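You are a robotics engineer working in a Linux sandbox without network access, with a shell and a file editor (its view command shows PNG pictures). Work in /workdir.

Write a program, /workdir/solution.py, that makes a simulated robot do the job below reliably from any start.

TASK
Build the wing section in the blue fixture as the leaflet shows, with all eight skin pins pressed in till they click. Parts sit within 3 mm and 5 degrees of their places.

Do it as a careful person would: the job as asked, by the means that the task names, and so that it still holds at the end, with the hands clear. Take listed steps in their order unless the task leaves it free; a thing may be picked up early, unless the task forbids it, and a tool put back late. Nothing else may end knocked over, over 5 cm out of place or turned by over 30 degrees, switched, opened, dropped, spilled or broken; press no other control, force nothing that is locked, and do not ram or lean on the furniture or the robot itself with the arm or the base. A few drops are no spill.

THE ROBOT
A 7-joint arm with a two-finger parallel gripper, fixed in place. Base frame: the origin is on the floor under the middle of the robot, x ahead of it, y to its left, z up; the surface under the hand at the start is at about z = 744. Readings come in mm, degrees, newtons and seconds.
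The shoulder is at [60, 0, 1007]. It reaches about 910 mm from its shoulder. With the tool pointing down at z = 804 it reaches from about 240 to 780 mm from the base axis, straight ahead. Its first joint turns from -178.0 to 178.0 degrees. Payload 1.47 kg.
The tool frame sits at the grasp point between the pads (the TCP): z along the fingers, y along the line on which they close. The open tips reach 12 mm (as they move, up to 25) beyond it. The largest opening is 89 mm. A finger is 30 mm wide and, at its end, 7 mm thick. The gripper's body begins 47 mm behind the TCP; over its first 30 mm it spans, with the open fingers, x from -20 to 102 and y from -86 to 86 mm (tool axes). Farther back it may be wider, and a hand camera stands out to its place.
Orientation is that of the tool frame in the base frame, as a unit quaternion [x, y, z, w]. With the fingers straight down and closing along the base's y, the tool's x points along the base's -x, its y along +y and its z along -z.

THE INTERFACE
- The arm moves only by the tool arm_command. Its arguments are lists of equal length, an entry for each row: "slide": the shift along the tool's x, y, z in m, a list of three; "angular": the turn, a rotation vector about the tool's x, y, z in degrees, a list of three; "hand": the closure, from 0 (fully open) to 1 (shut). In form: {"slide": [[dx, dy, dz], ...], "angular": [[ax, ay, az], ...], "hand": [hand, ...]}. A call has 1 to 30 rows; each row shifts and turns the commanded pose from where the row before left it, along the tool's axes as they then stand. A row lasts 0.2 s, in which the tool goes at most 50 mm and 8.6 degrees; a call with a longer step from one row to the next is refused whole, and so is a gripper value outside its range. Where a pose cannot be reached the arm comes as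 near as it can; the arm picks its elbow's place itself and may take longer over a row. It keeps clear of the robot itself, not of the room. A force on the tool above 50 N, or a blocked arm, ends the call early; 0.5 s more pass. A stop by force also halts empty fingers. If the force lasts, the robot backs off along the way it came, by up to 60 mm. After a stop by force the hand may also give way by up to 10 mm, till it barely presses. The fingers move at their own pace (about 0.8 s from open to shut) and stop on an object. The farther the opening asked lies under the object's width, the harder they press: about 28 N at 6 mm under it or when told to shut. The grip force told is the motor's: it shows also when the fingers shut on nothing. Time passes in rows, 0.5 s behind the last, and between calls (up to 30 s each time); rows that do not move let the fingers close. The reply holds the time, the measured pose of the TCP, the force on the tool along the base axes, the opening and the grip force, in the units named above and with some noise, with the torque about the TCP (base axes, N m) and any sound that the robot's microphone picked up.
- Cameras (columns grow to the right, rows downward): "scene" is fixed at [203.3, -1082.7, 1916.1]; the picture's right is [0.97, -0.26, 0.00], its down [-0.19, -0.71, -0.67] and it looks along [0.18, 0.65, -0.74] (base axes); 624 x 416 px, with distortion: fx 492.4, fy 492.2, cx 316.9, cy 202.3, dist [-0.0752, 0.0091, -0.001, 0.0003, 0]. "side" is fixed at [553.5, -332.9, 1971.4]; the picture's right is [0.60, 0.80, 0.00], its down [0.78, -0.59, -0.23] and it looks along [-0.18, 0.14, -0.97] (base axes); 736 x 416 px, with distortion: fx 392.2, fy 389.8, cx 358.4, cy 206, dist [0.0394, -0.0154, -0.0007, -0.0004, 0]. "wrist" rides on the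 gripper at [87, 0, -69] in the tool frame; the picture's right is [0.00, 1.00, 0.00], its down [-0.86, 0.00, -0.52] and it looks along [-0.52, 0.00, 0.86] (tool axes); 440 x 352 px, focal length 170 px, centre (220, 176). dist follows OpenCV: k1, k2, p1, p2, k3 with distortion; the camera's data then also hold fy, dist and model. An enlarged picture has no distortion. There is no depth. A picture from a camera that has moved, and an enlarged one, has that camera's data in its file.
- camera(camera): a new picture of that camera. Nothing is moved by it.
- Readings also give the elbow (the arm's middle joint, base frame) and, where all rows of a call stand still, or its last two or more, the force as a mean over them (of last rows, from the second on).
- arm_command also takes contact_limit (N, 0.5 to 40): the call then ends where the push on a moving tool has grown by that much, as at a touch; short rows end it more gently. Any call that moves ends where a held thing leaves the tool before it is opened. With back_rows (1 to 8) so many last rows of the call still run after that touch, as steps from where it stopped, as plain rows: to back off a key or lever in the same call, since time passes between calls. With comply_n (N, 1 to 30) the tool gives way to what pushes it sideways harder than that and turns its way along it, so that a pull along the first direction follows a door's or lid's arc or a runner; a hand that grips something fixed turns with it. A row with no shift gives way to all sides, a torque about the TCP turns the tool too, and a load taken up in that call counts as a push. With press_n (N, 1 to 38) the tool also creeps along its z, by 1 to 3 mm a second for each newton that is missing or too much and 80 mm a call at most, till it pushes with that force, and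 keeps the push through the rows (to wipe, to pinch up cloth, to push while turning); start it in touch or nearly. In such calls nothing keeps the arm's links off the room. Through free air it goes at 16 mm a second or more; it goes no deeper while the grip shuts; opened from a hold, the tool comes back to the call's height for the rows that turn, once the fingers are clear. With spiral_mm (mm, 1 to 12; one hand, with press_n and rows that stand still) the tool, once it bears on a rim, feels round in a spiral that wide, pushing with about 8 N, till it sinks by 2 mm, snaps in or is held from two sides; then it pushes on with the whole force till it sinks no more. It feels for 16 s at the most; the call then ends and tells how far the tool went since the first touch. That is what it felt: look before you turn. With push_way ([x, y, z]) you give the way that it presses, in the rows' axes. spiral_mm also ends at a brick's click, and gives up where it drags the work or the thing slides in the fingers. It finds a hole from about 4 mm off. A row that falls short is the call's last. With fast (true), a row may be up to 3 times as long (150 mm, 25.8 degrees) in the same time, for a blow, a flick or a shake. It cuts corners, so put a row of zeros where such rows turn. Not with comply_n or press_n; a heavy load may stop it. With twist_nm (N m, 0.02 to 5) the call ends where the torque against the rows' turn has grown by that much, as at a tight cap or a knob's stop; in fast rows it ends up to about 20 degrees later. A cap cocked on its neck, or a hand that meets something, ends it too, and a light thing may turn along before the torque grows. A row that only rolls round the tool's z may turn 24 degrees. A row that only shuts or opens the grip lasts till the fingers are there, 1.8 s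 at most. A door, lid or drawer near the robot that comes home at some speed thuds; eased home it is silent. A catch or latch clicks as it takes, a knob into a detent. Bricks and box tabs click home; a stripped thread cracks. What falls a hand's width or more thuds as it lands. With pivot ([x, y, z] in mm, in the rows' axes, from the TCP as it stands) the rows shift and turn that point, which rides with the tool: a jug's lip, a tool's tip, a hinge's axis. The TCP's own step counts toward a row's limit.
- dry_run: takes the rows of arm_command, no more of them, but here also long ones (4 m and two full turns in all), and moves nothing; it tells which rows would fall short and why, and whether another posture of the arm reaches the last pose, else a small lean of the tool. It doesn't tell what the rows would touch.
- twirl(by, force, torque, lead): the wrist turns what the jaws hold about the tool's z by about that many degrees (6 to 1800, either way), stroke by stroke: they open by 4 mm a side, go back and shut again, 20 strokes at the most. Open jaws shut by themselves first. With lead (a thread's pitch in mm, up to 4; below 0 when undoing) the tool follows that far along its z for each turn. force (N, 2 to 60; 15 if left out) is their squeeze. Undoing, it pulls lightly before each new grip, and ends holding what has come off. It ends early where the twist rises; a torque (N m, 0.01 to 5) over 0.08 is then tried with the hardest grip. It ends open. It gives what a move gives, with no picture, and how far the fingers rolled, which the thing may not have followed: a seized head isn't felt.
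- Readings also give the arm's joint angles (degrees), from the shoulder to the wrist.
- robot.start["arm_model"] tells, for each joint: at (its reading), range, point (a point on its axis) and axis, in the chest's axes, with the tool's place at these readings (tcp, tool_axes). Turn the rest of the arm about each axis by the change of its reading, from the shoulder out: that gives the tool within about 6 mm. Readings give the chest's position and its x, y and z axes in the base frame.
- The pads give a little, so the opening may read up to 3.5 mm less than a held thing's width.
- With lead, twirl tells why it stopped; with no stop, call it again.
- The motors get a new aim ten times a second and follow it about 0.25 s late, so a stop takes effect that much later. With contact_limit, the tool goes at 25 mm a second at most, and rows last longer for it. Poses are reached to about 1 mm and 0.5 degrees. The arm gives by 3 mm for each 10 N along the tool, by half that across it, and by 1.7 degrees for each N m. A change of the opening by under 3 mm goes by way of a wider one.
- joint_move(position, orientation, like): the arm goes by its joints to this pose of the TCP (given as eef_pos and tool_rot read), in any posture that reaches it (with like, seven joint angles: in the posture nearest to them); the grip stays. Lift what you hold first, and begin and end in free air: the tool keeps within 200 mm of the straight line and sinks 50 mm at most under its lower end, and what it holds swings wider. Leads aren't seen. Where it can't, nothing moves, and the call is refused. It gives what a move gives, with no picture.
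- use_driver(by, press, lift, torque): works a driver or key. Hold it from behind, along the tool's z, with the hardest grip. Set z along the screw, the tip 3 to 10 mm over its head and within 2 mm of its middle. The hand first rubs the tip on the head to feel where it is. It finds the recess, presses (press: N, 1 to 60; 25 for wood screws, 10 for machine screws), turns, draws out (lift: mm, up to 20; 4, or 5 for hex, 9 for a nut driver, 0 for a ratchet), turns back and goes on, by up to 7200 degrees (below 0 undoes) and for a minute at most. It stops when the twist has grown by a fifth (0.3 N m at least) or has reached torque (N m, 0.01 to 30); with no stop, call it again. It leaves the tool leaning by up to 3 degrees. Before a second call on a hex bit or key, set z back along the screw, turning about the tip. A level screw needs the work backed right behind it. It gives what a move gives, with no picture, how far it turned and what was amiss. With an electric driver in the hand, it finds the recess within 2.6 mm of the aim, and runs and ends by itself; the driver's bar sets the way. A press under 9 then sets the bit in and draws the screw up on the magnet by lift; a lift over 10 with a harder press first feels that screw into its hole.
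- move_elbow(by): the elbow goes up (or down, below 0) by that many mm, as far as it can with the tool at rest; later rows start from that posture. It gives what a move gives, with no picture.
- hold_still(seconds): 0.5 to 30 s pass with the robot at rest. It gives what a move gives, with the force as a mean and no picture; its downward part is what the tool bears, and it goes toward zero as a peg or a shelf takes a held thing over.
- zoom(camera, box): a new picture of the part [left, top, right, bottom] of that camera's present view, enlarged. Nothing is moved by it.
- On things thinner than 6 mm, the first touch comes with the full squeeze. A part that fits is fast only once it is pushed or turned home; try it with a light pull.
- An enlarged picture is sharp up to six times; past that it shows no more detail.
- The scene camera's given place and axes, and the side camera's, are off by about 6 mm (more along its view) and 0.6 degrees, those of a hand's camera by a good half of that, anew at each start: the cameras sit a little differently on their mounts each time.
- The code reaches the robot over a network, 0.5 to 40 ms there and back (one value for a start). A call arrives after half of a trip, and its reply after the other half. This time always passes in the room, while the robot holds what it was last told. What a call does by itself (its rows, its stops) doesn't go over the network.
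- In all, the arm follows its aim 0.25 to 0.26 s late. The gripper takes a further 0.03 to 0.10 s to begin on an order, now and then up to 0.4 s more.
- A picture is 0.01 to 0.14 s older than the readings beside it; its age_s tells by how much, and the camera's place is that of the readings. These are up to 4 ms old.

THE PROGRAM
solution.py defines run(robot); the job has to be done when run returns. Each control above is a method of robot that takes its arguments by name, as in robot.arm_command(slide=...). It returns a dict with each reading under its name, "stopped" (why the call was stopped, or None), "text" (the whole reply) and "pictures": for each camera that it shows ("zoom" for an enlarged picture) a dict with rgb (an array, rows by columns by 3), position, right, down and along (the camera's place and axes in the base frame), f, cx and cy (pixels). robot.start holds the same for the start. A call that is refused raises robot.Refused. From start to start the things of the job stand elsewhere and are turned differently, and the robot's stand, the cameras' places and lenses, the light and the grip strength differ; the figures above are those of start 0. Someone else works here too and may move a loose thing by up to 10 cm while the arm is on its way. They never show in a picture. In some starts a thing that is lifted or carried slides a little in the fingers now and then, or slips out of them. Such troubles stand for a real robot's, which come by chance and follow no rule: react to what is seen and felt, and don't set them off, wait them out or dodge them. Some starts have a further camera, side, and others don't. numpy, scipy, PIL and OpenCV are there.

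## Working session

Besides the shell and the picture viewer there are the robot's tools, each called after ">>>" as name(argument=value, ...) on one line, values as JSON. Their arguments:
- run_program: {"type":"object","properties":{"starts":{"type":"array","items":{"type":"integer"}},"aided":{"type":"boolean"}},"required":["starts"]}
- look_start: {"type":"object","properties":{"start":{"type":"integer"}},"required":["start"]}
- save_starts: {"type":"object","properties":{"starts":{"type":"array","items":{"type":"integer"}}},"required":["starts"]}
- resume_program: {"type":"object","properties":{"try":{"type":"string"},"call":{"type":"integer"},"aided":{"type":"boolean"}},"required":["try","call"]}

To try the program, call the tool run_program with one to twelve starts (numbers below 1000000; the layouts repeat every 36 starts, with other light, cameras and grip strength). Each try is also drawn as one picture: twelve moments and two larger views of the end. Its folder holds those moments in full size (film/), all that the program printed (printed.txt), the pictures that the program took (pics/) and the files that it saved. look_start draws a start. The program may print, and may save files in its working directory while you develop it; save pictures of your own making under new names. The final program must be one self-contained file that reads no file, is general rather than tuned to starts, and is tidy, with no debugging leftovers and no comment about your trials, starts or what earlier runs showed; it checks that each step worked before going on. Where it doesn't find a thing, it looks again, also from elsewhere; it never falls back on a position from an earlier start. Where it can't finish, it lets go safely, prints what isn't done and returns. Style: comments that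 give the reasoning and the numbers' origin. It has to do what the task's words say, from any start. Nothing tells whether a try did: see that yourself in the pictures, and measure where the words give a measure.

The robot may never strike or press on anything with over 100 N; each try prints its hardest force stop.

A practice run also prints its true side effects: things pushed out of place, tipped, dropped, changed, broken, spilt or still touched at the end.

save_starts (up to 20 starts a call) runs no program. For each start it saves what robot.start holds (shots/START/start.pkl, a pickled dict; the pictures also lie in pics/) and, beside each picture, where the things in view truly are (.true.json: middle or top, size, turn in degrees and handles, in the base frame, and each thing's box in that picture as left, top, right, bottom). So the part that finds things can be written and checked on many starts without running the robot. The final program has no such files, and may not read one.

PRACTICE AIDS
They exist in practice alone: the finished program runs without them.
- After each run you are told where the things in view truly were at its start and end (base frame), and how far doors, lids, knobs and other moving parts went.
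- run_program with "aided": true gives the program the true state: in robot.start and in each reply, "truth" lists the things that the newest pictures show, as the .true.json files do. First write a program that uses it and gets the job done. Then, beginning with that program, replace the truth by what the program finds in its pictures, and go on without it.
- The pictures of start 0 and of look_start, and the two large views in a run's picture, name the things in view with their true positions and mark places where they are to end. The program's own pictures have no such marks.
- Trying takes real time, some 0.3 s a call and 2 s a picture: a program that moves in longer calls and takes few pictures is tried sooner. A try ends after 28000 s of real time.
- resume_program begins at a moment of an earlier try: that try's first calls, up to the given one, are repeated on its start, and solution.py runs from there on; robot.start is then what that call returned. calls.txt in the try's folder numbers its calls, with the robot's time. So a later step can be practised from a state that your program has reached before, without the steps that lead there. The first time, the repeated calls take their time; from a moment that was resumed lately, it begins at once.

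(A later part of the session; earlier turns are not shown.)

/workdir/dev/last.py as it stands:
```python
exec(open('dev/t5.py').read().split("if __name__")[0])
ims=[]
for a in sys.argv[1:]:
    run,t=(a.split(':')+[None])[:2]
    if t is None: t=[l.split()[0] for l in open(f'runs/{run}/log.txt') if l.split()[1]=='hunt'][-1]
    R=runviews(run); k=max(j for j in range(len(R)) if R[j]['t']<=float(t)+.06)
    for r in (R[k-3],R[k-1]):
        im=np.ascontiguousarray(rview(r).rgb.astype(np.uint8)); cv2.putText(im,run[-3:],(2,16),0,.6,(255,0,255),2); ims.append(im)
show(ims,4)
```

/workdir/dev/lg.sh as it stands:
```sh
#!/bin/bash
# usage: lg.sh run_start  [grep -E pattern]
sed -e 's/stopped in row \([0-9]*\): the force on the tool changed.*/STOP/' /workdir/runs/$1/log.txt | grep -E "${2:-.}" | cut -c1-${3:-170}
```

>>> run_program(starts=[188,192,193,194,195,196,197,198], aided=true)

```text
start 188: the program ran to its end; ended at 759 s after 585 calls; force stops 0; side effects: none; picture: runs/020_start188/film.png
truly, at the start (base frame, mm): wing rib middle [402.0, 288.0, 773.0], turned -90.0 degrees; wing rib middle [402.0, 254.0, 773.0], turned -90.0 degrees; wing rib middle [402.0, 220.0, 773.0], turned -90.0 degrees; wing rib middle [402.0, 186.0, 773.0], turned -90.0 degrees; wing rib middle [402.0, 152.0, 773.0], turned -90.0 degrees; wing spar middle [444.0, -225.0, 758.0], turned -4.0 degrees; stringer middle [577.0, 332.0, 746.0], turned -3.0 degrees; wing spar middle [719.0, -468.0, 758.0], turned -88.0 degrees; stringer middle [391.0, 445.0, 746.0], turned 13.0 degrees; skin panel middle [389.0, -353.0, 754.0], turned -5.0 degrees; skin pin middle [274.0, -502.0, 771.0], turned 0.0 degrees; skin pin middle [310.0, -502.0, 771.0], turned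 0.0 degrees; skin pin middle [346.0, -502.0, 771.0], turned 0.0 degrees; skin pin middle [382.0, -502.0, 771.0], turned 0.0 degrees; skin pin middle [418.0, -502.0, 771.0], turned 0.0 degrees; skin pin middle [454.0, -502.0, 771.0], turned 0.0 degrees
truly, at the end (base frame, mm): wing rib middle [412.0, 3.0, 777.0], turned -90.0 degrees; wing rib middle [412.0, -45.0, 777.0], turned -90.0 degrees; wing rib middle [412.0, -93.0, 777.0], turned -90.0 degrees; wing rib middle [412.0, 51.0, 777.0], turned -90.0 degrees; wing rib middle [412.0, -141.0, 777.0], turned -90.0 degrees; wing spar middle [460.0, -45.0, 784.0], turned -90.0 degrees; stringer middle [420.0, -45.0, 796.0], turned -90.0 degrees; wing spar middle [340.0, -45.0, 784.0], turned 90.0 degrees; stringer middle [380.0, -44.0, 796.0], turned -90.0 degrees; skin panel middle [400.0, -45.0, 817.0], turned -90.0 degrees; skin pin middle [460.0, -117.0, 817.0], turned 45.0 degrees; skin pin middle [340.0, -69.0, 817.0], turned 31.0 degrees; skin pin middle [369.0, -280.0, 746.0], turned -109.0 degrees; skin pin middle [460.0, -69.0, 817.0], turned 50.0 degrees; skin pin middle [340.0, -21.0, 817.0], turned 45.0 degrees; skin pin middle [460.0, -21.0, 817.0], turned 45.0 degrees
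Trying again: stopped on the way: the held thing left the tool; the commanded pose is now the measured one
Trying again: the rib slipped out of the fingers
Trying again: the pin slipped out of the fingers
Trying again: the pin slipped out of the fingers
A pin has gone astray and can't be found
Stopping: there is no pin left
Not in place: 1 x pin

start 192: the program ran to its end; ended at 567 s after 442 calls; force stops 0; side effects: none; picture: runs/020_start192/film.png
truly, at the start (base frame, mm): wing rib middle [116.0, 594.0, 773.0], turned -45.0 degrees; wing rib middle [140.0, 570.0, 773.0], turned -45.0 degrees; wing rib middle [165.0, 546.0, 773.0], turned -45.0 degrees; wing rib middle [189.0, 522.0, 773.0], turned -45.0 degrees; wing rib middle [213.0, 498.0, 773.0], turned -45.0 degrees; wing spar middle [497.0, 253.0, 758.0], turned 37.0 degrees; stringer middle [91.0, 645.0, 746.0], turned 50.0 degrees; wing spar middle [489.0, 173.0, 758.0], turned 43.0 degrees; stringer middle [-5.0, 668.0, 746.0], turned -152.0 degrees; skin panel middle [627.0, 123.0, 754.0], turned 47.0 degrees; skin pin middle [584.0, -55.0, 771.0], turned 45.0 degrees; skin pin middle [610.0, -30.0, 771.0], turned 45.0 degrees; skin pin middle [635.0, -4.0, 771.0], turned 45.0 degrees; skin pin middle [660.0, 21.0, 771.0], turned 45.0 degrees; skin pin middle [686.0, 47.0, 771.0], turned 45.0 degrees; skin pin middle [711.0, 72.0, 771.0], turned 45.0 degrees
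truly, at the end (base frame, mm): wing rib middle [291.0, 434.0, 777.0], turned -45.0 degrees; wing rib middle [325.0, 400.0, 777.0], turned -45.0 degrees; wing rib middle [359.0, 366.0, 777.0], turned -45.0 degrees; wing rib middle [393.0, 332.0, 777.0], turned -45.0 degrees; wing rib middle [427.0, 298.0, 777.0], turned -45.0 degrees; wing spar middle [392.0, 400.0, 784.0], turned 135.0 degrees; stringer middle [364.0, 371.0, 796.0], turned 135.0 degrees; wing spar middle [307.0, 315.0, 784.0], turned 135.0 degrees; stringer middle [336.0, 342.0, 796.0], turned -45.0 degrees; skin panel middle [350.0, 357.0, 817.0], turned 135.0 degrees; skin pin middle [443.0, 349.0, 817.0], turned 90.0 degrees; skin pin middle [324.0, 298.0, 817.0], turned 46.0 degrees; skin pin middle [409.0, 383.0, 817.0], turned 45.0 degrees; skin pin middle [290.0, 332.0, 817.0], turned 45.0 degrees; skin pin middle [376.0, 417.0, 817.0], turned 45.0 degrees; skin pin middle [256.0, 366.0, 817.0], turned 46.0 degrees
Trying again: the stringer slipped out of the fingers
The wing section is built and all eight pins are home.

start 193: the program ran to its end; ended at 990 s after 731 calls; force stops 0; side effects: none; picture: runs/020_start193/film.png
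truly, at the start (base frame, mm): wing rib middle [502.0, 438.0, 773.0], turned -90.0 degrees; wing rib middle [502.0, 404.0, 773.0], turned -90.0 degrees; wing rib middle [502.0, 370.0, 773.0], turned -90.0 degrees; wing rib middle [502.0, 336.0, 773.0], turned -90.0 degrees; wing rib middle [502.0, 302.0, 773.0], turned -90.0 degrees; wing spar middle [560.0, -74.0, 758.0], turned 12.0 degrees; stringer middle [486.0, 484.0, 746.0], turned 0.0 degrees; wing spar middle [500.0, -129.0, 758.0], turned 0.0 degrees; stringer middle [438.0, 565.0, 746.0], turned 154.0 degrees; skin panel middle [522.0, -239.0, 754.0], turned 4.0 degrees; skin pin middle [374.0, -352.0, 771.0], turned 0.0 degrees; skin pin middle [410.0, -352.0, 771.0], turned 0.0 degrees; skin pin middle [446.0, -352.0, 771.0], turned 0.0 degrees; skin pin middle [482.0, -352.0, 771.0], turned 0.0 degrees; skin pin middle [518.0, -352.0, 771.0], turned 0.0 degrees; skin pin middle [554.0, -352.0, 771.0], turned 0.0 degrees
truly, at the end (base frame, mm): wing rib middle [512.0, 201.0, 777.0], turned -90.0 degrees; wing rib middle [512.0, 153.0, 777.0], turned -90.0 degrees; wing rib middle [512.0, 105.0, 777.0], turned -90.0 degrees; wing rib middle [512.0, 57.0, 777.0], turned -90.0 degrees; wing rib middle [512.0, 9.0, 777.0], turned -90.0 degrees; wing spar middle [440.0, 105.0, 784.0], turned 90.0 degrees; stringer middle [480.0, 105.0, 796.0], turned -90.0 degrees; wing spar middle [560.0, 105.0, 784.0], turned 90.0 degrees; stringer middle [520.0, 106.0, 796.0], turned -90.0 degrees; skin panel middle [500.0, 105.0, 817.0], turned 90.0 degrees; skin pin middle [560.0, 129.0, 817.0], turned 45.0 degrees; skin pin middle [603.0, 186.0, 758.0], turned 72.0 degrees; skin pin middle [440.0, 177.0,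 817.0], turned -105.0 degrees; skin pin middle [440.0, 129.0, 817.0], turned 45.0 degrees; skin pin middle [528.0, -444.0, 746.0], turned 147.0 degrees; skin pin middle [554.0, -352.0, 771.0], turned 0.0 degrees
Trying again: stopped on the way: the held thing left the tool; the commanded pose is now the measured one
Trying again: the fingers met something on the way down to a stringer
Trying again: the stringer slipped out of the fingers
Trying again: stopped on the way: stopped in row 9: the held thing left the tool; the commanded pose is now the measured one
Trying again: the pin slipped out of the fingers
Trying again: the fingers met something on the way down to a pin
Trying again: the fingers met something on the way down to a pin
Trying again: the fingers met something on the way down to a pin
Trying again: the fingers met something on the way down to a pin
Trying again: the fingers met something on the way down to a pin
Trying again: the fingers met something on the way down to a pin
Trying again: the fingers met something on the way down to a pin
Trying again: the fingers met something on the way down to a pin
Stopping: too much has gone wrong
Not in place: 4 x pin

start 194: the program ran to its end; ended at 789 s after 618 calls; force stops 0; side effects: none; picture: runs/020_start194/film.png
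truly, at the start (base frame, mm): wing rib middle [185.0, 593.0, 773.0], turned -45.0 degrees; wing rib middle [211.0, 570.0, 773.0], turned -45.0 degrees; wing rib middle [235.0, 546.0, 773.0], turned -45.0 degrees; wing rib middle [259.0, 522.0, 773.0], turned -45.0 degrees; wing rib middle [283.0, 498.0, 773.0], turned -45.0 degrees; wing spar middle [524.0, 224.0, 758.0], turned -141.0 degrees; stringer middle [130.0, 613.0, 746.0], turned 49.0 degrees; wing spar middle [600.0, 226.0, 758.0], turned 43.0 degrees; stringer middle [111.0, 700.0, 746.0], turned 63.0 degrees; skin panel middle [673.0, 120.0, 754.0], turned 52.0 degrees; skin pin middle [655.0, -55.0, 771.0], turned 45.0 degrees; skin pin middle [680.0, -30.0, 771.0], turned 45.0 degrees; skin pin middle [706.0, -4.0, 771.0], turned 45.0 degrees; skin pin middle [731.0, 21.0, 771.0], turned 45.0 degrees; skin pin middle [757.0, 47.0, 771.0], turned 45.0 degrees; skin pin middle [782.0, 72.0, 771.0], turned 45.0 degrees
truly, at the end (base frame, mm): wing rib middle [396.0, 400.0, 777.0], turned -45.0 degrees; wing rib middle [430.0, 366.0, 777.0], turned -45.0 degrees; wing rib middle [464.0, 332.0, 777.0], turned -45.0 degrees; wing rib middle [362.0, 434.0, 777.0], turned -45.0 degrees; wing rib middle [498.0, 298.0, 777.0], turned -45.0 degrees; wing spar middle [378.0, 314.0, 784.0], turned -45.0 degrees; stringer middle [435.0, 371.0, 796.0], turned -45.0 degrees; wing spar middle [464.0, 399.0, 784.0], turned -45.0 degrees; stringer middle [407.0, 342.0, 796.0], turned 135.0 degrees; skin panel middle [421.0, 357.0, 817.0], turned -45.0 degrees; skin pin middle [361.0, 332.0, 817.0], turned 90.0 degrees; skin pin middle [447.0, 416.0, 817.0], turned 45.0 degrees; skin pin middle [327.0, 366.0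, 817.0], turned 29.0 degrees; skin pin middle [413.0, 450.0, 817.0], turned -149.0 degrees; skin pin middle [481.0, 382.0, 817.0], turned 90.0 degrees; skin pin middle [395.0, 298.0, 817.0], turned 90.0 degrees
Trying again: the rib slipped out of the fingers
Trying again: the pin slipped out of the fingers
Trying again: the pin slipped out of the fingers
The wing section is built and all eight pins are home.

start 195: the program ran to its end; ended at 787 s after 615 calls; force stops 0; side effects: none; picture: runs/020_start195/film.png
truly, at the start (base frame, mm): wing rib middle [452.0, 338.0, 773.0], turned -90.0 degrees; wing rib middle [452.0, 304.0, 773.0], turned -90.0 degrees; wing rib middle [452.0, 270.0, 773.0], turned -90.0 degrees; wing rib middle [452.0, 236.0, 773.0], turned -90.0 degrees; wing rib middle [452.0, 202.0, 773.0], turned -90.0 degrees; wing spar middle [432.0, -177.0, 758.0], turned -1.0 degrees; stringer middle [495.0, 412.0, 746.0], turned 17.0 degrees; wing spar middle [480.0, -239.0, 758.0], turned -6.0 degrees; stringer middle [477.0, 516.0, 746.0], turned -159.0 degrees; skin panel middle [439.0, -358.0, 754.0], turned 0.0 degrees; skin pin middle [324.0, -452.0, 771.0], turned 0.0 degrees; skin pin middle [360.0, -452.0, 771.0], turned 0.0 degrees; skin pin middle [396.0, -452.0, 771.0], turned 0.0 degrees; skin pin middle [432.0, -452.0, 771.0], turned 0.0 degrees; skin pin middle [468.0, -452.0, 771.0], turned 0.0 degrees; skin pin middle [504.0, -452.0, 771.0], turned 0.0 degrees
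truly, at the end (base frame, mm): wing rib middle [462.0, 101.0, 777.0], turned -90.0 degrees; wing rib middle [462.0, 53.0, 777.0], turned -90.0 degrees; wing rib middle [462.0, 5.0, 777.0], turned -90.0 degrees; wing rib middle [462.0, -43.0, 777.0], turned -90.0 degrees; wing rib middle [462.0, -91.0, 777.0], turned -90.0 degrees; wing spar middle [390.0, 5.0, 784.0], turned 90.0 degrees; stringer middle [469.0, 4.0, 796.0], turned 90.0 degrees; wing spar middle [510.0, 5.0, 784.0], turned 90.0 degrees; stringer middle [430.0, 4.0, 796.0], turned -90.0 degrees; skin panel middle [450.0, 5.0, 817.0], turned 90.0 degrees; skin pin middle [390.0, -67.0, 817.0], turned 45.0 degrees; skin pin middle [510.0, -67.0, 817.0], turned 45.0 degrees; skin pin middle [390.0, -19.0, 817.0], turned 45.0 degrees; skin pin middle [510.0, -19.0, 817.0], turned 45.0 degrees; skin pin middle [510.0, 29.0, 817.0], turned 135.0 degrees; skin pin middle [509.0, 77.0, 817.0], turned 45.0 degrees
Trying again: the pin slipped out of the fingers
Trying again: the pin slipped out of the fingers
The wing section is built and all eight pins are home.

start 196: the program ran to its end; ended at 667 s after 519 calls; force stops 1, the hardest at 50 N; side effects: none; picture: runs/020_start196/film.png
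truly, at the start (base frame, mm): wing rib middle [452.0, 238.0, 773.0], turned -90.0 degrees; wing rib middle [452.0, 204.0, 773.0], turned -90.0 degrees; wing rib middle [452.0, 170.0, 773.0], turned -90.0 degrees; wing rib middle [452.0, 136.0, 773.0], turned -90.0 degrees; wing rib middle [452.0, 102.0, 773.0], turned -90.0 degrees; wing spar middle [402.0, -273.0, 758.0], turned -10.0 degrees; stringer middle [519.0, 303.0, 746.0], turned -10.0 degrees; wing spar middle [394.0, -331.0, 758.0], turned 3.0 degrees; stringer middle [461.0, 400.0, 746.0], turned 159.0 degrees; skin panel middle [483.0, -441.0, 754.0], turned 4.0 degrees; skin pin middle [324.0, -552.0, 771.0], turned 0.0 degrees; skin pin middle [360.0, -552.0, 771.0], turned 0.0 degrees; skin pin middle [396.0, -552.0, 771.0], turned 0.0 degrees; skin pin middle [432.0, -552.0, 771.0], turned 0.0 degrees; skin pin middle [468.0, -552.0, 771.0], turned 0.0 degrees; skin pin middle [504.0, -552.0, 771.0], turned 0.0 degrees
truly, at the end (base frame, mm): wing rib middle [463.0, 1.0, 777.0], turned -90.0 degrees; wing rib middle [463.0, -47.0, 777.0], turned -90.0 degrees; wing rib middle [463.0, -95.0, 777.0], turned -90.0 degrees; wing rib middle [463.0, -143.0, 777.0], turned -90.0 degrees; wing rib middle [463.0, -191.0, 777.0], turned -90.0 degrees; wing spar middle [390.0, -95.0, 784.0], turned -90.0 degrees; stringer middle [470.0, -95.0, 796.0], turned -90.0 degrees; wing spar middle [510.0, -95.0, 784.0], turned -90.0 degrees; stringer middle [430.0, -95.0, 796.0], turned 90.0 degrees; skin panel middle [450.0, -95.0, 817.0], turned -90.0 degrees; skin pin middle [390.0, -71.0, 817.0], turned 45.0 degrees; skin pin middle [510.0, -71.0, 817.0], turned 45.0 degrees; skin pin middle [372.0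, -373.0, 746.0], turned 88.0 degrees; skin pin middle [391.0, -23.0, 817.0], turned 125.0 degrees; skin pin middle [510.0, -23.0, 817.0], turned 45.0 degrees; skin pin middle [510.0, -119.0, 817.0], turned 45.0 degrees
Trying again: stopped on the way: stopped in row 6: the force on the tool passed its limit at 50 N (the readings are from after the stop); the commanded pose is now the measured one
Trying again: the pin slipped out of the fingers
A pin has gone astray and can't be found
Stopping: there is no pin left
Not in place: 1 x pin

start 197: the program ran to its end; ended at 1026 s after 756 calls; force stops 0; side effects: none; picture: runs/020_start197/film.png
truly, at the start (base frame, mm): wing rib middle [222.0, 559.0, 773.0], turned -45.0 degrees; wing rib middle [246.0, 535.0, 773.0], turned -45.0 degrees; wing rib middle [270.0, 511.0, 773.0], turned -45.0 degrees; wing rib middle [295.0, 487.0, 773.0], turned -45.0 degrees; wing rib middle [319.0, 463.0, 773.0], turned -45.0 degrees; wing spar middle [604.0, 193.0, 758.0], turned 43.0 degrees; stringer middle [114.0, 706.0, 746.0], turned 34.0 degrees; wing spar middle [622.0, 156.0, 758.0], turned 45.0 degrees; stringer middle [202.0, 620.0, 746.0], turned 33.0 degrees; skin panel middle [711.0, 101.0, 754.0], turned -139.0 degrees; skin pin middle [690.0, -91.0, 771.0], turned 45.0 degrees; skin pin middle [716.0, -65.0, 771.0], turned 45.0 degrees; skin pin middle [741.0, -40.0, 771.0], turned 45.0 degrees; skin pin middle [767.0, -14.0, 771.0], turned 45.0 degrees; skin pin middle [792.0, 11.0, 771.0], turned 45.0 degrees; skin pin middle [817.0, 37.0, 771.0], turned 45.0 degrees
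truly, at the end (base frame, mm): wing rib middle [397.0, 398.0, 777.0], turned -45.0 degrees; wing rib middle [431.0, 364.0, 777.0], turned -45.0 degrees; wing rib middle [465.0, 331.0, 777.0], turned -45.0 degrees; wing rib middle [499.0, 296.0, 777.0], turned -45.0 degrees; wing rib middle [533.0, 262.0, 777.0], turned -45.0 degrees; wing spar middle [414.0, 279.0, 784.0], turned 135.0 degrees; stringer middle [442.0, 307.0, 796.0], turned 135.0 degrees; wing spar middle [499.0, 364.0, 784.0], turned -45.0 degrees; stringer middle [471.0, 336.0, 796.0], turned -45.0 degrees; skin panel middle [456.0, 321.0, 817.0], turned 135.0 degrees; skin pin middle [482.0, 381.0, 817.0], turned 180.0 degrees; skin pin middle [363.0, 330.0, 817.0], turned 91.0 degrees; skin pin middle [448.0, 415.0, 817.0], turned -85.0 degrees; skin pin middle [397.0, 296.0, 816.0], turned 90.0 degrees; skin pin middle [516.0, 347.0, 817.0], turned 90.0 degrees; skin pin middle [430.0, 262.0, 817.0], turned 90.0 degrees
Trying again: the spar slipped out of the fingers
Trying again: the spar slipped out of the fingers
Trying again: stopped on the way: stopped in row 8: the held thing left the tool; the commanded pose is now the measured one
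Trying again: the pin slipped out of the fingers
Trying again: the pin slipped out of the fingers
The wing section is built and all eight pins are home.

start 198: the program ran to its end; ended at 909 s after 694 calls; force stops 1, the hardest at 52 N; side effects: none; picture: runs/020_start198/film.png
truly, at the start (base frame, mm): wing rib middle [402.0, 338.0, 773.0], turned -90.0 degrees; wing rib middle [402.0, 304.0, 773.0], turned -90.0 degrees; wing rib middle [402.0, 270.0, 773.0], turned -90.0 degrees; wing rib middle [402.0, 236.0, 773.0], turned -90.0 degrees; wing rib middle [402.0, 202.0, 773.0], turned -90.0 degrees; wing spar middle [368.0, -171.0, 758.0], turned 7.0 degrees; stringer middle [446.0, 402.0, 746.0], turned -4.0 degrees; wing spar middle [418.0, -240.0, 758.0], turned 0.0 degrees; stringer middle [504.0, 478.0, 746.0], turned -19.0 degrees; skin panel middle [404.0, -351.0, 754.0], turned -3.0 degrees; skin pin middle [274.0, -452.0, 771.0], turned 0.0 degrees; skin pin middle [310.0, -452.0, 771.0], turned 0.0 degrees; skin pin middle [346.0, -452.0, 771.0], turned 0.0 degrees; skin pin middle [382.0, -452.0, 771.0], turned 0.0 degrees; skin pin middle [418.0, -452.0, 771.0], turned 0.0 degrees; skin pin middle [454.0, -452.0, 771.0], turned 0.0 degrees
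truly, at the end (base frame, mm): wing rib middle [412.0, 101.0, 777.0], turned -90.0 degrees; wing rib middle [412.0, 53.0, 777.0], turned -90.0 degrees; wing rib middle [412.0, 5.0, 777.0], turned -90.0 degrees; wing rib middle [412.0, -43.0, 777.0], turned -90.0 degrees; wing rib middle [412.0, -91.0, 777.0], turned -90.0 degrees; wing spar middle [340.0, 5.0, 784.0], turned -90.0 degrees; stringer middle [420.0, 5.0, 796.0], turned 90.0 degrees; wing spar middle [460.0, 5.0, 784.0], turned 90.0 degrees; stringer middle [380.0, 5.0, 796.0], turned 90.0 degrees; skin panel middle [400.0, 5.0, 817.0], turned 90.0 degrees; skin pin middle [311.0, -369.0, 746.0], turned -18.0 degrees; skin pin middle [340.0, -19.0, 817.0], turned 45.0 degrees; skin pin middle [460.0, -19.0, 817.0], turned 45.0 degrees; skin pin middle [340.0, 29.0, 817.0], turned 45.0 degrees; skin pin middle [460.0, 29.0, 817.0], turned 45.0 degrees; skin pin middle [339.0, 77.0, 817.0], turned 46.0 degrees
Trying again: the pin slipped out of the fingers
Trying again: stopped on the way: stopped in row 5: the force on the tool passed its limit at 52 N (the readings are from after the stop); the commanded pose is now the measured one
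A pin has gone astray and can't be found
Trying again: stopped on the way: stopped in row 8: the held thing left the tool; the commanded pose is now the measured one
Trying again: stopped on the way: the held thing left the tool; the commanded pose is now the measured one
Trying again: stopped on the way: stopped in row 5: the held thing left the tool; the commanded pose is now the measured one
Stopping: there is no pin left
Not in place: 1 x pin
```

```bash
cd /workdir; export OMP_NUM_THREADS=1 OPENBLAS_NUM_THREADS=1; for s in 196 198; do echo == $s; dev/lg.sh 020_start$s "." 190 | grep -v "blob\|flat" | grep -B12 -A22 "force on the tool passed" | grep -v "SETBACK stopped on the way: stopped in row .: the force" | cut -c1-170; done
```

```text
== 196
298.2 push 0.35 -0.54 0.25 -0.07 -0.22 -0.09 -0.8 -0.4 0.6 True
303.9 seated pin 0.15 -0.09 0.26 0.6 0.51 -0. 0.82
303.9  truth-est 0.39 0.16 0.6 45.00 0
303.9 plan pin -19. -457. 9  grip 0. 0. 30  z -0. -0. -1  w 12 roll 0 slant 0 open 26 cost 0.06
303.9 route 2 52.35
309.7 hover pin 0.73 0.39 -0. 0.41 0.11 0. 0.84
309.7  truth-est -0.3 0.38 -0.83 0.00 0
315.0 grasped 11.30 0.1 -0.1 0.5 0.32 -0. 0.65 -0. 0.06 -0. 
315.0 hold 0.16 0.39 0.13 0.01 -0.05 -0. 0.58
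315.0  truth-est -0.36 0.46 0.4 0.00 0
316.8 glide -19.7 249.22 -0. 530.80
319.2 DROP pin glide -35. -249. 32  
322.9  TEXT 'stopped in row 6: the force on the tool passed its limit at 50 N the readings are from after the stop ; the commanded pose is now the measured one' 
348.6 hunt pin -55.69 -176.19 -6.05 0.72 -0.7 -0. 0.68
348.6  truth-est -0.41 0.42 -0.37 -134.00 90
348.6 FORCED POKE
348.6 ASIDE pin -56. -176. -6  grip -20. 6. 60  z 1. 0. 0  w 0 roll 0 slant 0 open 14 cost 9.12 drag -85. -168. -6  
354.1 hover pin -0.03 0.06 -0.06 0.29 0.01 -0. 0.84
354.1  truth-est -0.37 0.42 -0.32 -134.00 90
384.6 hunt pin -70.37 -166.6 -6.05 0.3 -0.96 -0. 0.77
384.6  truth-est -0.41 -0.44 -0.09 -163.00 90
384.6 plan pin -70. -167. -6  grip -23. -0. 29  z 0.6 0. -0.8 w 12 roll 0 slant 50 open 26 cost 8.99
392.8 hover pin -0.05 0.56 -0.32 -0.11 0.03 -0. 0.79
392.8  truth-est -0.36 -1.03 0.23 -163.00 90
399.0 grasped 12.10 -0.3 0. -0.3 -0.24 -0. 0.69 -0. -0.17 -0. 
399.0 hold 0.52 0.41 0.35 -0.05 0.13 0.02 0.73
399.0  truth-est -0.06 -0.84 0.82 -163.00 90
401.0 glide 0.1 20. 0. 265.95
407.6 hold 0.08 0.11 -0.01 0.05 0.15 -0.05 0.68
407.6  truth-est -0.66 -0.4 0.33 126.00 0
410.9 hold 0.01 0.13 0.05 -0.02 0.08 0.01 0.70
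410.9  truth-est -0.17 -0.57 0.54 125.00 1
410.9 in 0, 0 0.04 -0.02 4.32 0.1 0.18 0.11 short 1.24 -0.4 0.9 0.2 True
416.6 seated pin 0.36 -0.63 3.59 -0.31 -1.22 0. 0.87
416.6  truth-est -0.18 -0.05 1.27 125.00 1
== 198
366.6 seated pin -0.21 0.23 -0.13 0.34 -1.35 0. 0.81
366.6  truth-est 4.82 528.42 -48.04 0.00 0
366.6 plan pin 90. -457. 8  grip 0. 0. 30  z -0. -0. -1  w 12 roll 0 slant 0 open 26 cost 0.01
366.6 route 2 28.99
372.4 hover pin 0.33 0.44 -0.01 0.34 0.28 -0. 0.82
372.4  truth-est -35.64 0.05 -0.41 0.00 0
377.6 grasped 11.40 -0.1 0.6 0.1 1.06 0. -0.06 -0. 0.01 -0. 
377.6  scanned 0.83 -0.03 -0.63 0.01 -0.15 -0. 0.55 0.58
377.6 hold 1.27 0.22 -0.28 0.02 -0.13 -0. 0.58
377.6  truth-est -35.54 1.09 -0.81 0.00 0
379.7 glide -70.93 250.14 -0. 549.95
382.2 DROP pin glide 26. -238. 31  
385.8  TEXT 'stopped in row 5: the force on the tool passed its limit at 52 N the readings are from after the stop ; the commanded pose is now the measured one' 
389.9 hold 0.09 0.06 0.34 -0.04 -0.29 -0. 0.11
389.9  truth-est -35.07 -0.01 -111.35 0.00 0
393.5  scanned -1.06 0.03 12.42 -0.01 0.18 0. 0.13 0.25
393.5 hold -0.85 0.01 12.68 -0. 0.14 0. 0.25
393.5  truth-est -39.26 9.35 -23.86 0.00 0
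393.5 in 0, 0 3.44 -8.01 24.05 -1.9 -1.03 -0.26 short 0 0.2 -0.1 1.1 True
393.5  scanned 2.06 0.23 11.06 -0.06 0.1 -0. 0.23 0.64
393.5 hold 2.36 0.29 11.36 -0.06 0.07 -0. 0.64
393.5  truth-est -40.77 11.3 -12.48 0.00 0
397.0 hold -0.03 -0.13 -0.01 0.03 -0.09 -0. 0.61
397.0  truth-est -39.94 10.25 -12.5 0.00 0
397.0 in 0, 0 4.33 -9.3 12.57 -1.71 -0.82 -0.26 short 0 -0.4 0.1 2.7 False
398.7 hold -0. 0.02 0.05 -0.01 -0.18 -0. 0.61
398.7  truth-est -39.42 8.61 -35.86 0.00 0
401.6 hold 0.02 -0.07 0.06 0.03 -0.13 -0. 0.63
401.6  truth-est -42.33 9.33 -12.55 0.00 0
401.6 in 1.5, 0 6.7 -8.46 12.68 -1.72 -0.89 -0.37 short 0 -0.4 0.1 3. False
403.3 hold -0.04 -0. -0.02 0.02 -0.11 0. 0.61
403.3  truth-est -41.69 9.17 -35.54 0.00 0
406.2 hold 0.09 -0. 0.14 0.02 -0.31 -0. 0.62
406.2  truth-est -39.14 9.53 -12.48 0.00 0
406.2 in -1.5, 0 3.54 -8.58 12.32 -1.5 -0.59 -0.26 short 0 -1.1 -0.1 3.7 False
```

```bash
cd /workdir; for s in 188 196 198; do echo == $s; dev/lg.sh 020_start$s "hunt|DROP|SETBACK|ASIDE|truth-est .* 90$" 150 | tail -9; done; echo; dev/lg.sh 020_start188 "." 150 | awk '/DROP pin/{n++} n==2' | head -70
```

```text
== 188
570.6  truth-est 0.42 -0.09 0.76 -88.00 90
576.6  truth-est 0.44 -0.27 0.65 -88.00 90
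582.6  truth-est 0.3 -0.68 -0.03 -88.00 90
620.0 DROP pin lift -57. -206. 120  
622.0 SETBACK the pin slipped out of the fingers
646.9 hunt pin -42.29 -215.4 -6.05 0.85 -0.52 -0. 0.81
646.9  truth-est 0.42 0.88 0.66 59.00 90
646.9 ASIDE pin -42. -215. -6  grip -20. -10. 57  z 1. 0. -0  w 0 roll 0 slant 0 open 14 cost 9.02 drag -64. -194. -6  
652.0  truth-est 0.42 0.92 0.88 59.00 90
== 196
440.8 SETBACK the pin slipped out of the fingers
466.9 hunt pin -18.75 -367.78 -6.05 0.55 -0.84 0. 0.72
466.9  truth-est -0.41 -0. 0.24 33.00 90
466.9 ASIDE pin -19. -368. -6  grip -20. 9. 57  z 1. 0. 0  w 0 roll 0 slant 0 open 14 cost 9.03 drag -40. -347. -6  
472.0  truth-est -0.4 0.08 0.24 33.00 90
606.4  truth-est -168.57 178.97 -27.33 88.00 90
611.3  truth-est -168.32 179.38 -26.68 88.00 90
636.6  truth-est -204.29 178.87 -27.02 88.00 90
641.6  truth-est -204.17 179.29 -27.24 88.00 90
== 198
717.0 SETBACK stopped on the way: the held thing left the tool; the commanded pose is now the measured one
741.8 hunt pin 18.39 -37.01 59.34 -1. 0.09 0.01 0.81
741.8 ASIDE pin 18. -37. 59  grip -21. 21. -29  z 1. 0. -0  w 0 roll 0 slant 0 open 14 cost 9.11 drag -8. -22. 59  
776.5 hunt pin 9.54 -24.37 59.24 -0.93 -0.36 0.01 0.82
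776.5 ASIDE pin 10. -24. 59  grip -20. -0. 33  z 1. 0. -0  w 12 roll 0 slant 0 open 26 cost 2.69 carry -21. -172. -6  
791.9 SETBACK stopped on the way: stopped in row 5: the held thing left the tool; the commanded pose is now the measured one
815.0 hunt pin 4.33 -41.29 59.31 -0.9 -0.45 0. 0.82
815.0 ASIDE pin 4. -41. 59  grip -20. -0. 24  z 1. 0. -0  w 12 roll 0 slant 1 open 26 cost 1.68 carry -21. -172. -6  
862.8 hunt pin -21.86 -170.17 -6.05 -0.81 -0.59 -0. 0.80

620.0 DROP pin lift -57. -206. 120  
620.9  TEXT 'heard: thud' 
622.0 SETBACK the pin slipped out of the fingers
634.7  blob -57. -207. 119  0.09 -0.05 0.99 0.15
634.7  blob -54. -457. 8  0. -0.01 1. 0.00
634.7  blob -20. -229. -6  -0.85 0.53 -0.02 0.67
634.7  blob -42. -215. -6  0.86 -0.52 -0.01 0.78
634.7  blob -20. -229. -6  -0.85 0.53 -0.04 0.67
634.7  blob -20. -229. -6  -0.85 0.53 -0.05 0.67
634.7  blob -20. -229. -6  -0.85 0.53 -0.05 0.67
634.7  blob -20. -229. -5  -0.85 0.53 -0.06 0.68
634.7  flat 0.78 0.78 0.86 -0.52 -0.01 
646.9  blob -42. -215. -6  0.85 -0.52 -0.01 0.81
646.9  blob -20. -229. -6  -0.85 0.52 -0.01 0.69
646.9  blob -42. -215. -6  0.85 -0.52 -0.01 0.81
646.9  blob -20. -229. -6  -0.85 0.52 -0.02 0.68
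646.9  blob -20. -229. -6  -0.85 0.52 -0.03 0.69
646.9  blob -20. -229. -6  -0.85 0.52 -0.02 0.68
646.9  blob -20. -229. -6  -0.85 0.52 -0.02 0.68
646.9  flat 0.81 0.81 0.85 -0.52 -0.01 
646.9 hunt pin -42.29 -215.4 -6.05 0.85 -0.52 -0. 0.81
646.9  truth-est 0.42 0.88 0.66 59.00 90
646.9 FORCED POKE
646.9 ASIDE pin -42. -215. -6  grip -20. -10. 57  z 1. 0. -0  w 0 roll 0 slant 0 open 14 cost 9.02 drag -64. -194. -6  
652.0 hover pin 0. -0.01 -0.22 0.11 -0.02 -0. 0.83
652.0  truth-est 0.42 0.92 0.88 59.00 90
675.7  blob -64. -194. -6  0.85 -0.52 -0. 0.00
675.7  blob -54. -457. 8  0. -0.01 1. 0.00
675.7  flat 0.00 0.00 0.85 -0.52 -0. 
692.6  blob -60. -196. -9  0.85 -0.53 0.02 0.00
692.6  blob -49. -464. 8  0.07 -0.02 1. 0.19
692.6  flat 0.16 0.19 0.07 -0.02 1. 
692.6 plan pin -90. -457. 8  grip 0. 0. 30  z -0. -0. -1  w 12 roll 0 slant 0 open 26 cost 0.10
698.6  TEXT 'heard: thud' 
698.6 hover pin 0.12 -1.15 -0.01 0.26 0.76 -0. 0.84
698.6  truth-est 0.39 0.19 -0.2 -13.00 0
704.0 grasped 11.90 -0.1 0.3 -0.4 -0.86 -0. 0.43 -0. 0.04 0. 
704.0 hold -0.59 0.25 -0.67 0.01 0.17 -0. 0.69
704.0  truth-est -0.04 0.23 -0.58 -13.00 0
706.0 glide 18.42 269.37 -0. 435.27
711.8 hold -0.08 -0.14 -0. 0.07 0.07 -0. 0.60
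711.8  truth-est -1.06 0.32 -0.88 32.00 0
717.4  TEXT 'heard: snap' 
717.4 push 0.89 -0.67 0.51 0.24 -0.04 -0.09 0. -0.2 -0.6 True
718.9 push 0.85 -0.57 0.51 0.15 0.04 -0.09 0. 0.4 0.5 True
724.6 seated pin 0.08 -0.01 0.29 1.08 0.56 0. 0.84
724.6  truth-est 0.12 -0.1 -0.26 31.00 1
724.6 plan pin -126. -457. 8  grip 0. 0. 30  z -0. -0. -1  w 12 roll 0 slant 0 open 26 cost 0.11
729.3 hover pin -0.1 -0.18 0. 0.31 0.26 -0. 0.84
729.3  truth-est 0.71 0.22 -1.2 0.00 0
734.6 grasped 11.70 0.6 -0.2 -0.1 0.86 -0. 0.62 -0. -0.05 0. 
734.6 hold 0.06 0.17 0.04 0.01 -0. -0. 0.61
734.6  truth-est -0.2 -0.69 -0.06 0.00 0
736.7 glide 121.82 252.11 -0. 427.87
742.4 hold 0.05 -0.09 0.01 0.05 0.2 0. 0.57
742.4  truth-est 0.29 0.11 -0.24 45.00 0
747.9  TEXT 'heard: snap' 
747.9 push 0.26 -0.08 -0.03 -0.13 -0.06 0.03 -0.9 0.3 -0.3 True
749.4 push 0.19 -0.01 -0.03 -0.13 -0.06 0.03 0.5 0.7 0.6 True
755.0  scanned 0.15 -0.38 0.74 0.16 0.19 -0.03 0.78 0.82
755.0 seated pin 0.43 -0.34 0.56 0.43 0.4 -0.03 0.82
755.0  truth-est -0.13 0.13 -0.54 45.00 0
```

```bash
cd /workdir; dev/lg.sh 020_start193 "hunt|DROP|SETBACK|ASIDE|TEXT|plan pin" 150 | tail -42 | head -30; dev/lg.sh 020_start193 "." 150 | grep -A1 " hunt pin" | tail -5; python3 dev/last.py 020_start193
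```

```text
402.2 DROP pin glide -74. -397. 32  
442.7 plan pin -54. -457. 8  grip 0. 0. 30  z -0. -0. -1  w 12 roll 0 slant 0 open 26 cost 0.02
456.0  TEXT 'stopped in row 9: the held thing left the tool; the commanded pose is now the measured one' 
456.0 SETBACK stopped on the way: stopped in row 9: the held thing left the tool; the commanded pose is now the measured one
481.5 hunt pin -57.27 -368.06 -6.05 -0.2 0.98 -0. 0.79
481.5 plan pin -57. -368. -6  grip -23. -0. 29  z 0.6 0. -0.8 w 12 roll 0 slant 50 open 26 cost 8.48
519.6  TEXT 'heard: snap' 
529.8 plan pin -126. -457. 8  grip 0. 0. 30  z -0. -0. -1  w 12 roll 0 slant 0 open 26 cost 0.02
553.2  TEXT 'heard: snap' 
559.3 plan pin -18. -457. 8  grip 0. 0. 30  z -0. -0. -1  w 12 roll 0 slant 0 open 26 cost 0.03
582.3  TEXT 'heard: snap' 
588.3 plan pin 18. -457. 8  grip 0. 0. 30  z -0. -0. -1  w 12 roll 0 slant 0 open 26 cost 0.05
599.7 DROP pin glide 20. -452. 31  
601.6 SETBACK the pin slipped out of the fingers
628.9 hunt pin 80.52 -540.56 -6.05 -0.41 0.91 -0. 0.78
628.9 ASIDE pin 81. -541. -6  grip -20. -31. 1  z 1. 0. -0  w 0 roll 0 slant 0 open 14 cost 9.19 drag 51. -541. -6  
667.5 hunt pin 54.42 -541.13 -6.05 -0.02 1. 0. 0.78
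667.5 ASIDE pin 54. -541. -6  grip -20. -0. 2  z 1. 0. -0  w 12 roll 0 slant 0 open 26 cost 1.61 carry 21. -558. -6  
716.7 hunt pin 21.57 -558.88 -6.05 0.54 0.84 0. 0.79
716.7 plan pin 22. -559. -6  grip -23. -0. 29  z 0.6 0. -0.8 w 12 roll 0 slant 50 open 26 cost 8.65
728.0 SETBACK the fingers met something on the way down to a pin
753.6 hunt pin 21.5 -559.14 -6.05 0.54 0.84 -0. 0.77
753.6 plan pin 22. -559. -6  grip -23. -0. 29  z 0.6 0. -0.8 w 12 roll 0 slant 50 open 26 cost 11.65
764.8 SETBACK the fingers met something on the way down to a pin
791.0 hunt pin 21.57 -558.94 -6.05 0.54 0.84 -0. 0.79
791.0 plan pin 22. -559. -6  grip -23. -0. 29  z 0.6 0. -0.8 w 12 roll 0 slant 50 open 26 cost 14.65
802.3 SETBACK the fingers met something on the way down to a pin
828.6 hunt pin 21.72 -558.95 -6.05 0.54 0.84 -0. 0.78
828.6 plan pin 22. -559. -6  grip -23. -0. 29  z 0.6 0. -0.8 w 12 roll 0 slant 50 open 26 cost 17.65
840.0 SETBACK the fingers met something on the way down to a pin
938.7 hunt pin 21.51 -559.01 -6.05 0.54 0.84 -0. 0.79
938.7  truth-est -0.81 0.15 0.63 147.00 90
--
975.5 hunt pin 21.55 -558.96 -6.05 0.54 0.84 -0. 0.80
975.5  truth-est -0.81 0.1 0.56 147.00 90
```

View /workdir/pics/s1.png

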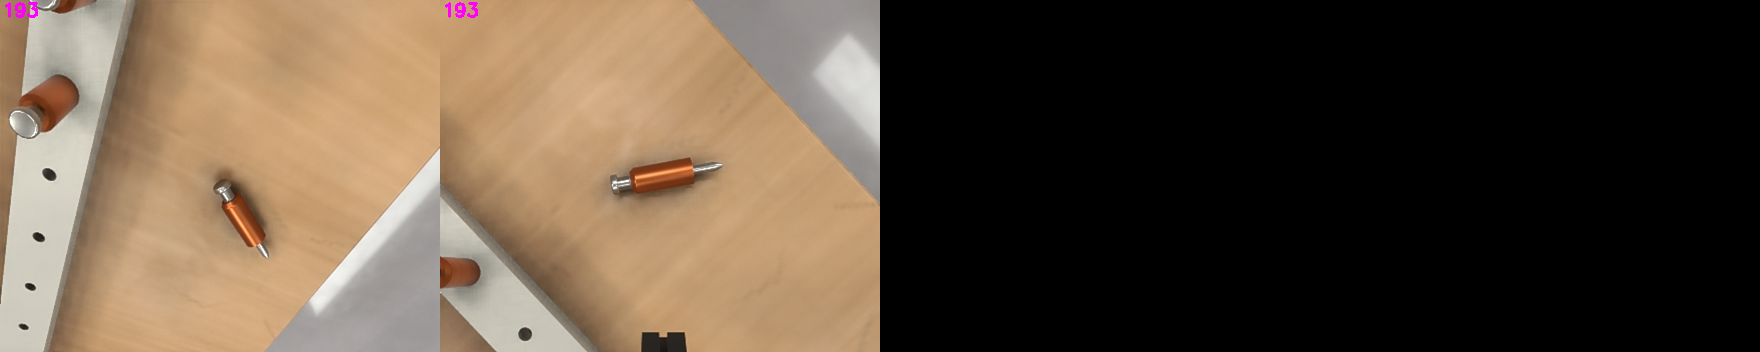

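```bash
cd /workdir; export OMP_NUM_THREADS=1 OPENBLAS_NUM_THREADS=1; dev/lg.sh 020_start193 "." 130 | awk '$1>=396 && $1<=443' | grep -v truth-est; dev/lg.sh 020_start193 "." 200 | awk '$1>=716.7 && $1<=729' | grep -v "blob\|flat"; awk '$0~/ 72[3-8]\./' runs/020_start193/calls.txt | cut -c1-260 | head; head -3 runs/020_start193/calls.txt | cut -c1-200
```

```text
398.9 grasped 11.60 0. 0.2 0.6 0.35 0. 0.82 0. 0.01 -0. 
398.9 hold 0.16 0.38 0.17 0.02 -0.04 -0. 0.60
400.7 glide 70.71 250.2 -0. 550.12
402.2 DROP pin glide -74. -397. 32  
409.6  scanned -1.01 0.14 12.25 0.01 0.24 0. 0.19 0.32
409.6 hold -0.67 0.03 12.67 0. 0.16 0. 0.32
412.3  scanned 5.22 -0.1 10.64 -0.01 -38.59 0. 0.32 0.45
412.3 hold 5.28 -0.14 10.69 -0.01 -38.56 -0. 0.45
412.3 in 0, 0 -6.3 6.78 12.6 27.24 27.31 -0.16 short 0 -0.7 -0.6 -0.5 True
413.2 hold 0.17 -0.07 0.18 0. 0.02 -0. 0.44
418.4 push -0.06 -0.24 -6.62 -0.16 -0.13 0.1 -0.3 -0.4 1.8 False
418.4 push -0.06 -0.24 -6.62 -0.16 -0.13 0.1 -0.3 -0.4 1.8 False
418.4 hold 0.06 0. 0.1 0. 0.13 0. 0.51
418.4 in 0, 0 0.06 -0.36 -6.64 -0.25 -0.23 0.1 short 0 -0.3 -0.4 1.8 False
425.3  scanned 0.13 1.09 -27.26 0.2 10.41 -0.04 0.16 0.60
425.3 seated pin 0.07 0.9 -27.35 0.34 10.35 -0.03 0.60
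430.7 press 1.14 -0.04 8.37 -0.06 -0.15 0.24 -0.5 0.3 1.2 True
433.8  scanned 0.08 1.12 -28.07 0.78 9.86 -0.03 0.16 0.59
433.8 seated pin 0.04 0.97 -28.08 0.6 9.98 -0.05 0.59
439.6 press 0.7 0.42 7.68 -0.02 -0.26 -0.12 0. -1.1 1. True
442.7  scanned -0.05 0.85 -28.16 0.5 9.89 -0.02 0.16 0.61
442.7 seated pin -0.01 0.94 -28.16 0.36 9.96 -0.03 0.61
442.7 plan pin -54. -457. 8  grip 0. 0. 30  z -0. -0. -1  w 12 roll 0 slant 0 open 26 cost 0.02
716.7 hunt pin 21.57 -558.88 -6.05 0.54 0.84 0. 0.79
716.7  truth-est -0.81 0.12 0.49 147.00 90
716.7 plan pin 22. -559. -6  grip -23. -0. 29  z 0.6 0. -0.8 w 12 roll 0 slant 50 open 26 cost 8.65
722.2 hover pin -0.01 0.35 -0.19 0.13 0.02 0. 0.79
722.2  truth-est -0.8 -0.21 0.68 147.00 90
728.0 SETBACK the fingers met something on the way down to a pin
558 723.4 s arm_command
559 726.1 s arm_command
560 727.0 s arm_command
561 728.0 s arm_command
1 1.7 s arm_command
2 5.6 s joint_move
3 5.6 s camera
```

```bash
cd /workdir; export OMP_NUM_THREADS=1 OPENBLAS_NUM_THREADS=1; sed -n 553,565p runs/020_start193/calls.txt; cp solution.py /tmp/keep.py; cat > solution.py <<'E'
def run(robot):
    print(robot.start["text"])
    for cam in ("scene","wrist"):
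        robot.camera(camera=cam)
    import numpy as np
    p=np.array(robot.start["eef_pos"]); c=robot.camera(camera="scene")["pictures"]["scene"]
    d=p+(0,0,60)-c["position"]; u=c["cx"]+c["f"]*(d@c["right"])/(d@c["along"]); v=c["cy"]+c["f"]*(d@c["down"])/(d@c["along"])
    robot.zoom(camera="scene",box=[int(u-90),int(v-70),int(u+90),int(v+50)])
E
python3 - <<'E'
import glob,numpy as np,collections
S=collections.defaultdict(list)
for f in sorted(glob.glob('/workdir/runs/0[12][790]*/log.txt')):
    if not f.split('/')[-2][:3] in ('019','020'): continue
    k=None
    for l in open(f):
        l=l.split()
        if l[1]=='hover': k=l[2]
        if l[1]=='hold': S[k].append(float(l[-1]))
        if l[1]=='seated': S['S'+l[2]].append(float(l[-1]))
for k,v in S.items(): print(k,len(v),np.sort(v)[:12],np.median(v))
E
```

```text
553 716.7 s joint_move
554 716.8 s zoom
555 721.1 s joint_move
556 722.2 s arm_command
557 722.2 s zoom
558 723.4 s arm_command
559 726.1 s arm_command
560 727.0 s arm_command
561 728.0 s arm_command
562 729.1 s arm_command
563 733.5 s joint_move
564 733.5 s zoom
565 735.7 s joint_move
rib 307 [0.   0.38 0.77 0.78 0.78 0.78 0.78 0.79 0.79 0.8  0.8  0.81] 0.9
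Srib 120 [0.82 0.85 0.86 0.86 0.86 0.86 0.86 0.87 0.87 0.87 0.87 0.87] 0.91
spar 130 [0.86 0.87 0.89 0.9  0.91 0.92 0.92 0.92 0.92 0.93 0.93 0.94] 0.995
Sspar 47 [0.9  0.9  0.91 0.91 0.91 0.92 0.92 0.92 0.93 0.93 0.93 0.93] 0.95
stringer 127 [0.75 0.75 0.77 0.78 0.82 0.84 0.84 0.84 0.85 0.86 0.87 0.88] 0.95
Sstringer 51 [0.83 0.87 0.88 0.88 0.88 0.89 0.89 0.89 0.89 0.89 0.89 0.89] 0.91
skin 57 [0.93 0.93 0.93 0.93 0.94 0.94 0.94 0.94 0.94 0.94 0.94 0.94] 0.96
Sskin 20 [0.94 0.96 0.96 0.97 0.97 0.97 0.97 0.97 0.97 0.97 0.98 0.98] 0.975
pin 363 [0.11 0.25 0.32 0.4  0.44 0.45 0.46 0.47 0.49 0.49 0.51 0.51] 0.61
Spin 214 [0.59 0.6  0.61 0.63 0.64 0.67 0.7  0.74 0.75 0.76 0.76 0.76] 0.81
```

>>> resume_program(try="020_start193", call=561)

```text
start 193: the program ran to its end; ended at 727 s after 4 calls; force stops 0; side effects: none; picture: runs/021_start193/film.png
truly, at the start (base frame, mm): wing rib middle [502.0, 438.0, 773.0], turned -90.0 degrees; wing rib middle [502.0, 404.0, 773.0], turned -90.0 degrees; wing rib middle [502.0, 370.0, 773.0], turned -90.0 degrees; wing rib middle [502.0, 336.0, 773.0], turned -90.0 degrees; wing rib middle [502.0, 302.0, 773.0], turned -90.0 degrees; wing spar middle [560.0, -74.0, 758.0], turned 12.0 degrees; stringer middle [486.0, 484.0, 746.0], turned 0.0 degrees; wing spar middle [500.0, -129.0, 758.0], turned 0.0 degrees; stringer middle [438.0, 565.0, 746.0], turned 154.0 degrees; skin panel middle [522.0, -239.0, 754.0], turned 4.0 degrees; skin pin middle [374.0, -352.0, 771.0], turned 0.0 degrees; skin pin middle [410.0, -352.0, 771.0], turned 0.0 degrees; skin pin middle [446.0, -352.0, 771.0], turned 0.0 degrees; skin pin middle [482.0, -352.0, 771.0], turned 0.0 degrees; skin pin middle [518.0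, -352.0, 771.0], turned 0.0 degrees; skin pin middle [554.0, -352.0, 771.0], turned 0.0 degrees
truly, at the end (base frame, mm): wing rib middle [512.0, 201.0, 777.0], turned -90.0 degrees; wing rib middle [512.0, 153.0, 777.0], turned -90.0 degrees; wing rib middle [512.0, 105.0, 777.0], turned -90.0 degrees; wing rib middle [512.0, 57.0, 777.0], turned -90.0 degrees; wing rib middle [512.0, 9.0, 777.0], turned -90.0 degrees; wing spar middle [440.0, 105.0, 784.0], turned 90.0 degrees; stringer middle [480.0, 105.0, 796.0], turned -90.0 degrees; wing spar middle [560.0, 105.0, 784.0], turned 90.0 degrees; stringer middle [520.0, 106.0, 796.0], turned -90.0 degrees; skin panel middle [500.0, 105.0, 817.0], turned 90.0 degrees; skin pin middle [560.0, 129.0, 817.0], turned 45.0 degrees; skin pin middle [603.0, 186.0, 758.0], turned 72.0 degrees; skin pin middle [440.0, 177.0, 817.0], turned -105.0 degrees; skin pin middle [440.0, 129.0, 817.0], turned 45.0 degrees; skin pin middle [542.0, -422.0, 746.0], turned 91.0 degrees; skin pin middle [554.0, -352.0, 771.0], turned 0.0 degrees
time_s: 726.6
eef_pos: [536.3, -429.4, 877.4]
tool_rot: [-0.436, 0.796, -0.203, -0.368]
contact_force: [-0.4, -0.3, 0.1]
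wrist_torque: [-0.01, 0.01, -0.02]
finger_gap: 25.9
gripper_force: 0.1
joint angles: [-23.2, 43.2, -5.0, 79.8, -49.2, 71.7, 118.0]
elbow: [276.5, -100.3, 1183.1]
joints allow a turn about the tool's z of: [60.0, -300.0]
chest position: [-0.1, 0.0, 1006.9]
chest axes: [[1.0, 0.0, 0.0], [0.0, 1.0, 0.0], [0.0, 0.0, 1.0]]
```

>>> resume_program(try="020_start193", call=559)

```text
start 193: the program ran to its end; ended at 725 s after 4 calls; force stops 0; side effects: wing pin is still touched; picture: runs/022_start193/film.png
truly, at the start (base frame, mm): wing rib middle [502.0, 438.0, 773.0], turned -90.0 degrees; wing rib middle [502.0, 404.0, 773.0], turned -90.0 degrees; wing rib middle [502.0, 370.0, 773.0], turned -90.0 degrees; wing rib middle [502.0, 336.0, 773.0], turned -90.0 degrees; wing rib middle [502.0, 302.0, 773.0], turned -90.0 degrees; wing spar middle [560.0, -74.0, 758.0], turned 12.0 degrees; stringer middle [486.0, 484.0, 746.0], turned 0.0 degrees; wing spar middle [500.0, -129.0, 758.0], turned 0.0 degrees; stringer middle [438.0, 565.0, 746.0], turned 154.0 degrees; skin panel middle [522.0, -239.0, 754.0], turned 4.0 degrees; skin pin middle [374.0, -352.0, 771.0], turned 0.0 degrees; skin pin middle [410.0, -352.0, 771.0], turned 0.0 degrees; skin pin middle [446.0, -352.0, 771.0], turned 0.0 degrees; skin pin middle [482.0, -352.0, 771.0], turned 0.0 degrees; skin pin middle [518.0, -352.0, 771.0], turned 0.0 degrees; skin pin middle [554.0, -352.0, 771.0], turned 0.0 degrees
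truly, at the end (base frame, mm): wing rib middle [512.0, 201.0, 777.0], turned -90.0 degrees; wing rib middle [512.0, 153.0, 777.0], turned -90.0 degrees; wing rib middle [512.0, 105.0, 777.0], turned -90.0 degrees; wing rib middle [512.0, 57.0, 777.0], turned -90.0 degrees; wing rib middle [512.0, 9.0, 777.0], turned -90.0 degrees; wing spar middle [440.0, 105.0, 784.0], turned 90.0 degrees; stringer middle [480.0, 105.0, 796.0], turned -90.0 degrees; wing spar middle [560.0, 105.0, 784.0], turned 90.0 degrees; stringer middle [520.0, 106.0, 796.0], turned -90.0 degrees; skin panel middle [500.0, 105.0, 817.0], turned 90.0 degrees; skin pin middle [560.0, 129.0, 817.0], turned 45.0 degrees; skin pin middle [603.0, 186.0, 758.0], turned 72.0 degrees; skin pin middle [440.0, 177.0, 817.0], turned -105.0 degrees; skin pin middle [440.0, 129.0, 817.0], turned 45.0 degrees; skin pin middle [542.0, -422.0, 746.0], turned 91.0 degrees; skin pin middle [554.0, -352.0, 771.0], turned 0.0 degrees
time_s: 724.8
eef_pos: [537.5, -430.1, 785.6]
tool_rot: [-0.436, 0.797, -0.202, -0.367]
contact_force: [-0.5, -0.1, 1.5]
wrist_torque: [0.1, -0.06, 0.01]
finger_gap: 25.9
gripper_force: 0.1
joint angles: [-24.2, 52.4, -4.4, 78.7, -51.4, 66.4, 124.7]
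elbow: [298.5, -114.3, 1142.1]
joints allow a turn about the tool's z of: [100.0, -300.0]
chest position: [-0.1, 0.0, 1006.9]
chest axes: [[1.0, 0.0, 0.0], [0.0, 1.0, 0.0], [0.0, 0.0, 1.0]]
stopped in row 7: the force on the tool changed by as much as was asked; the commanded pose now lies on the row's line, as far along as the tool got
```

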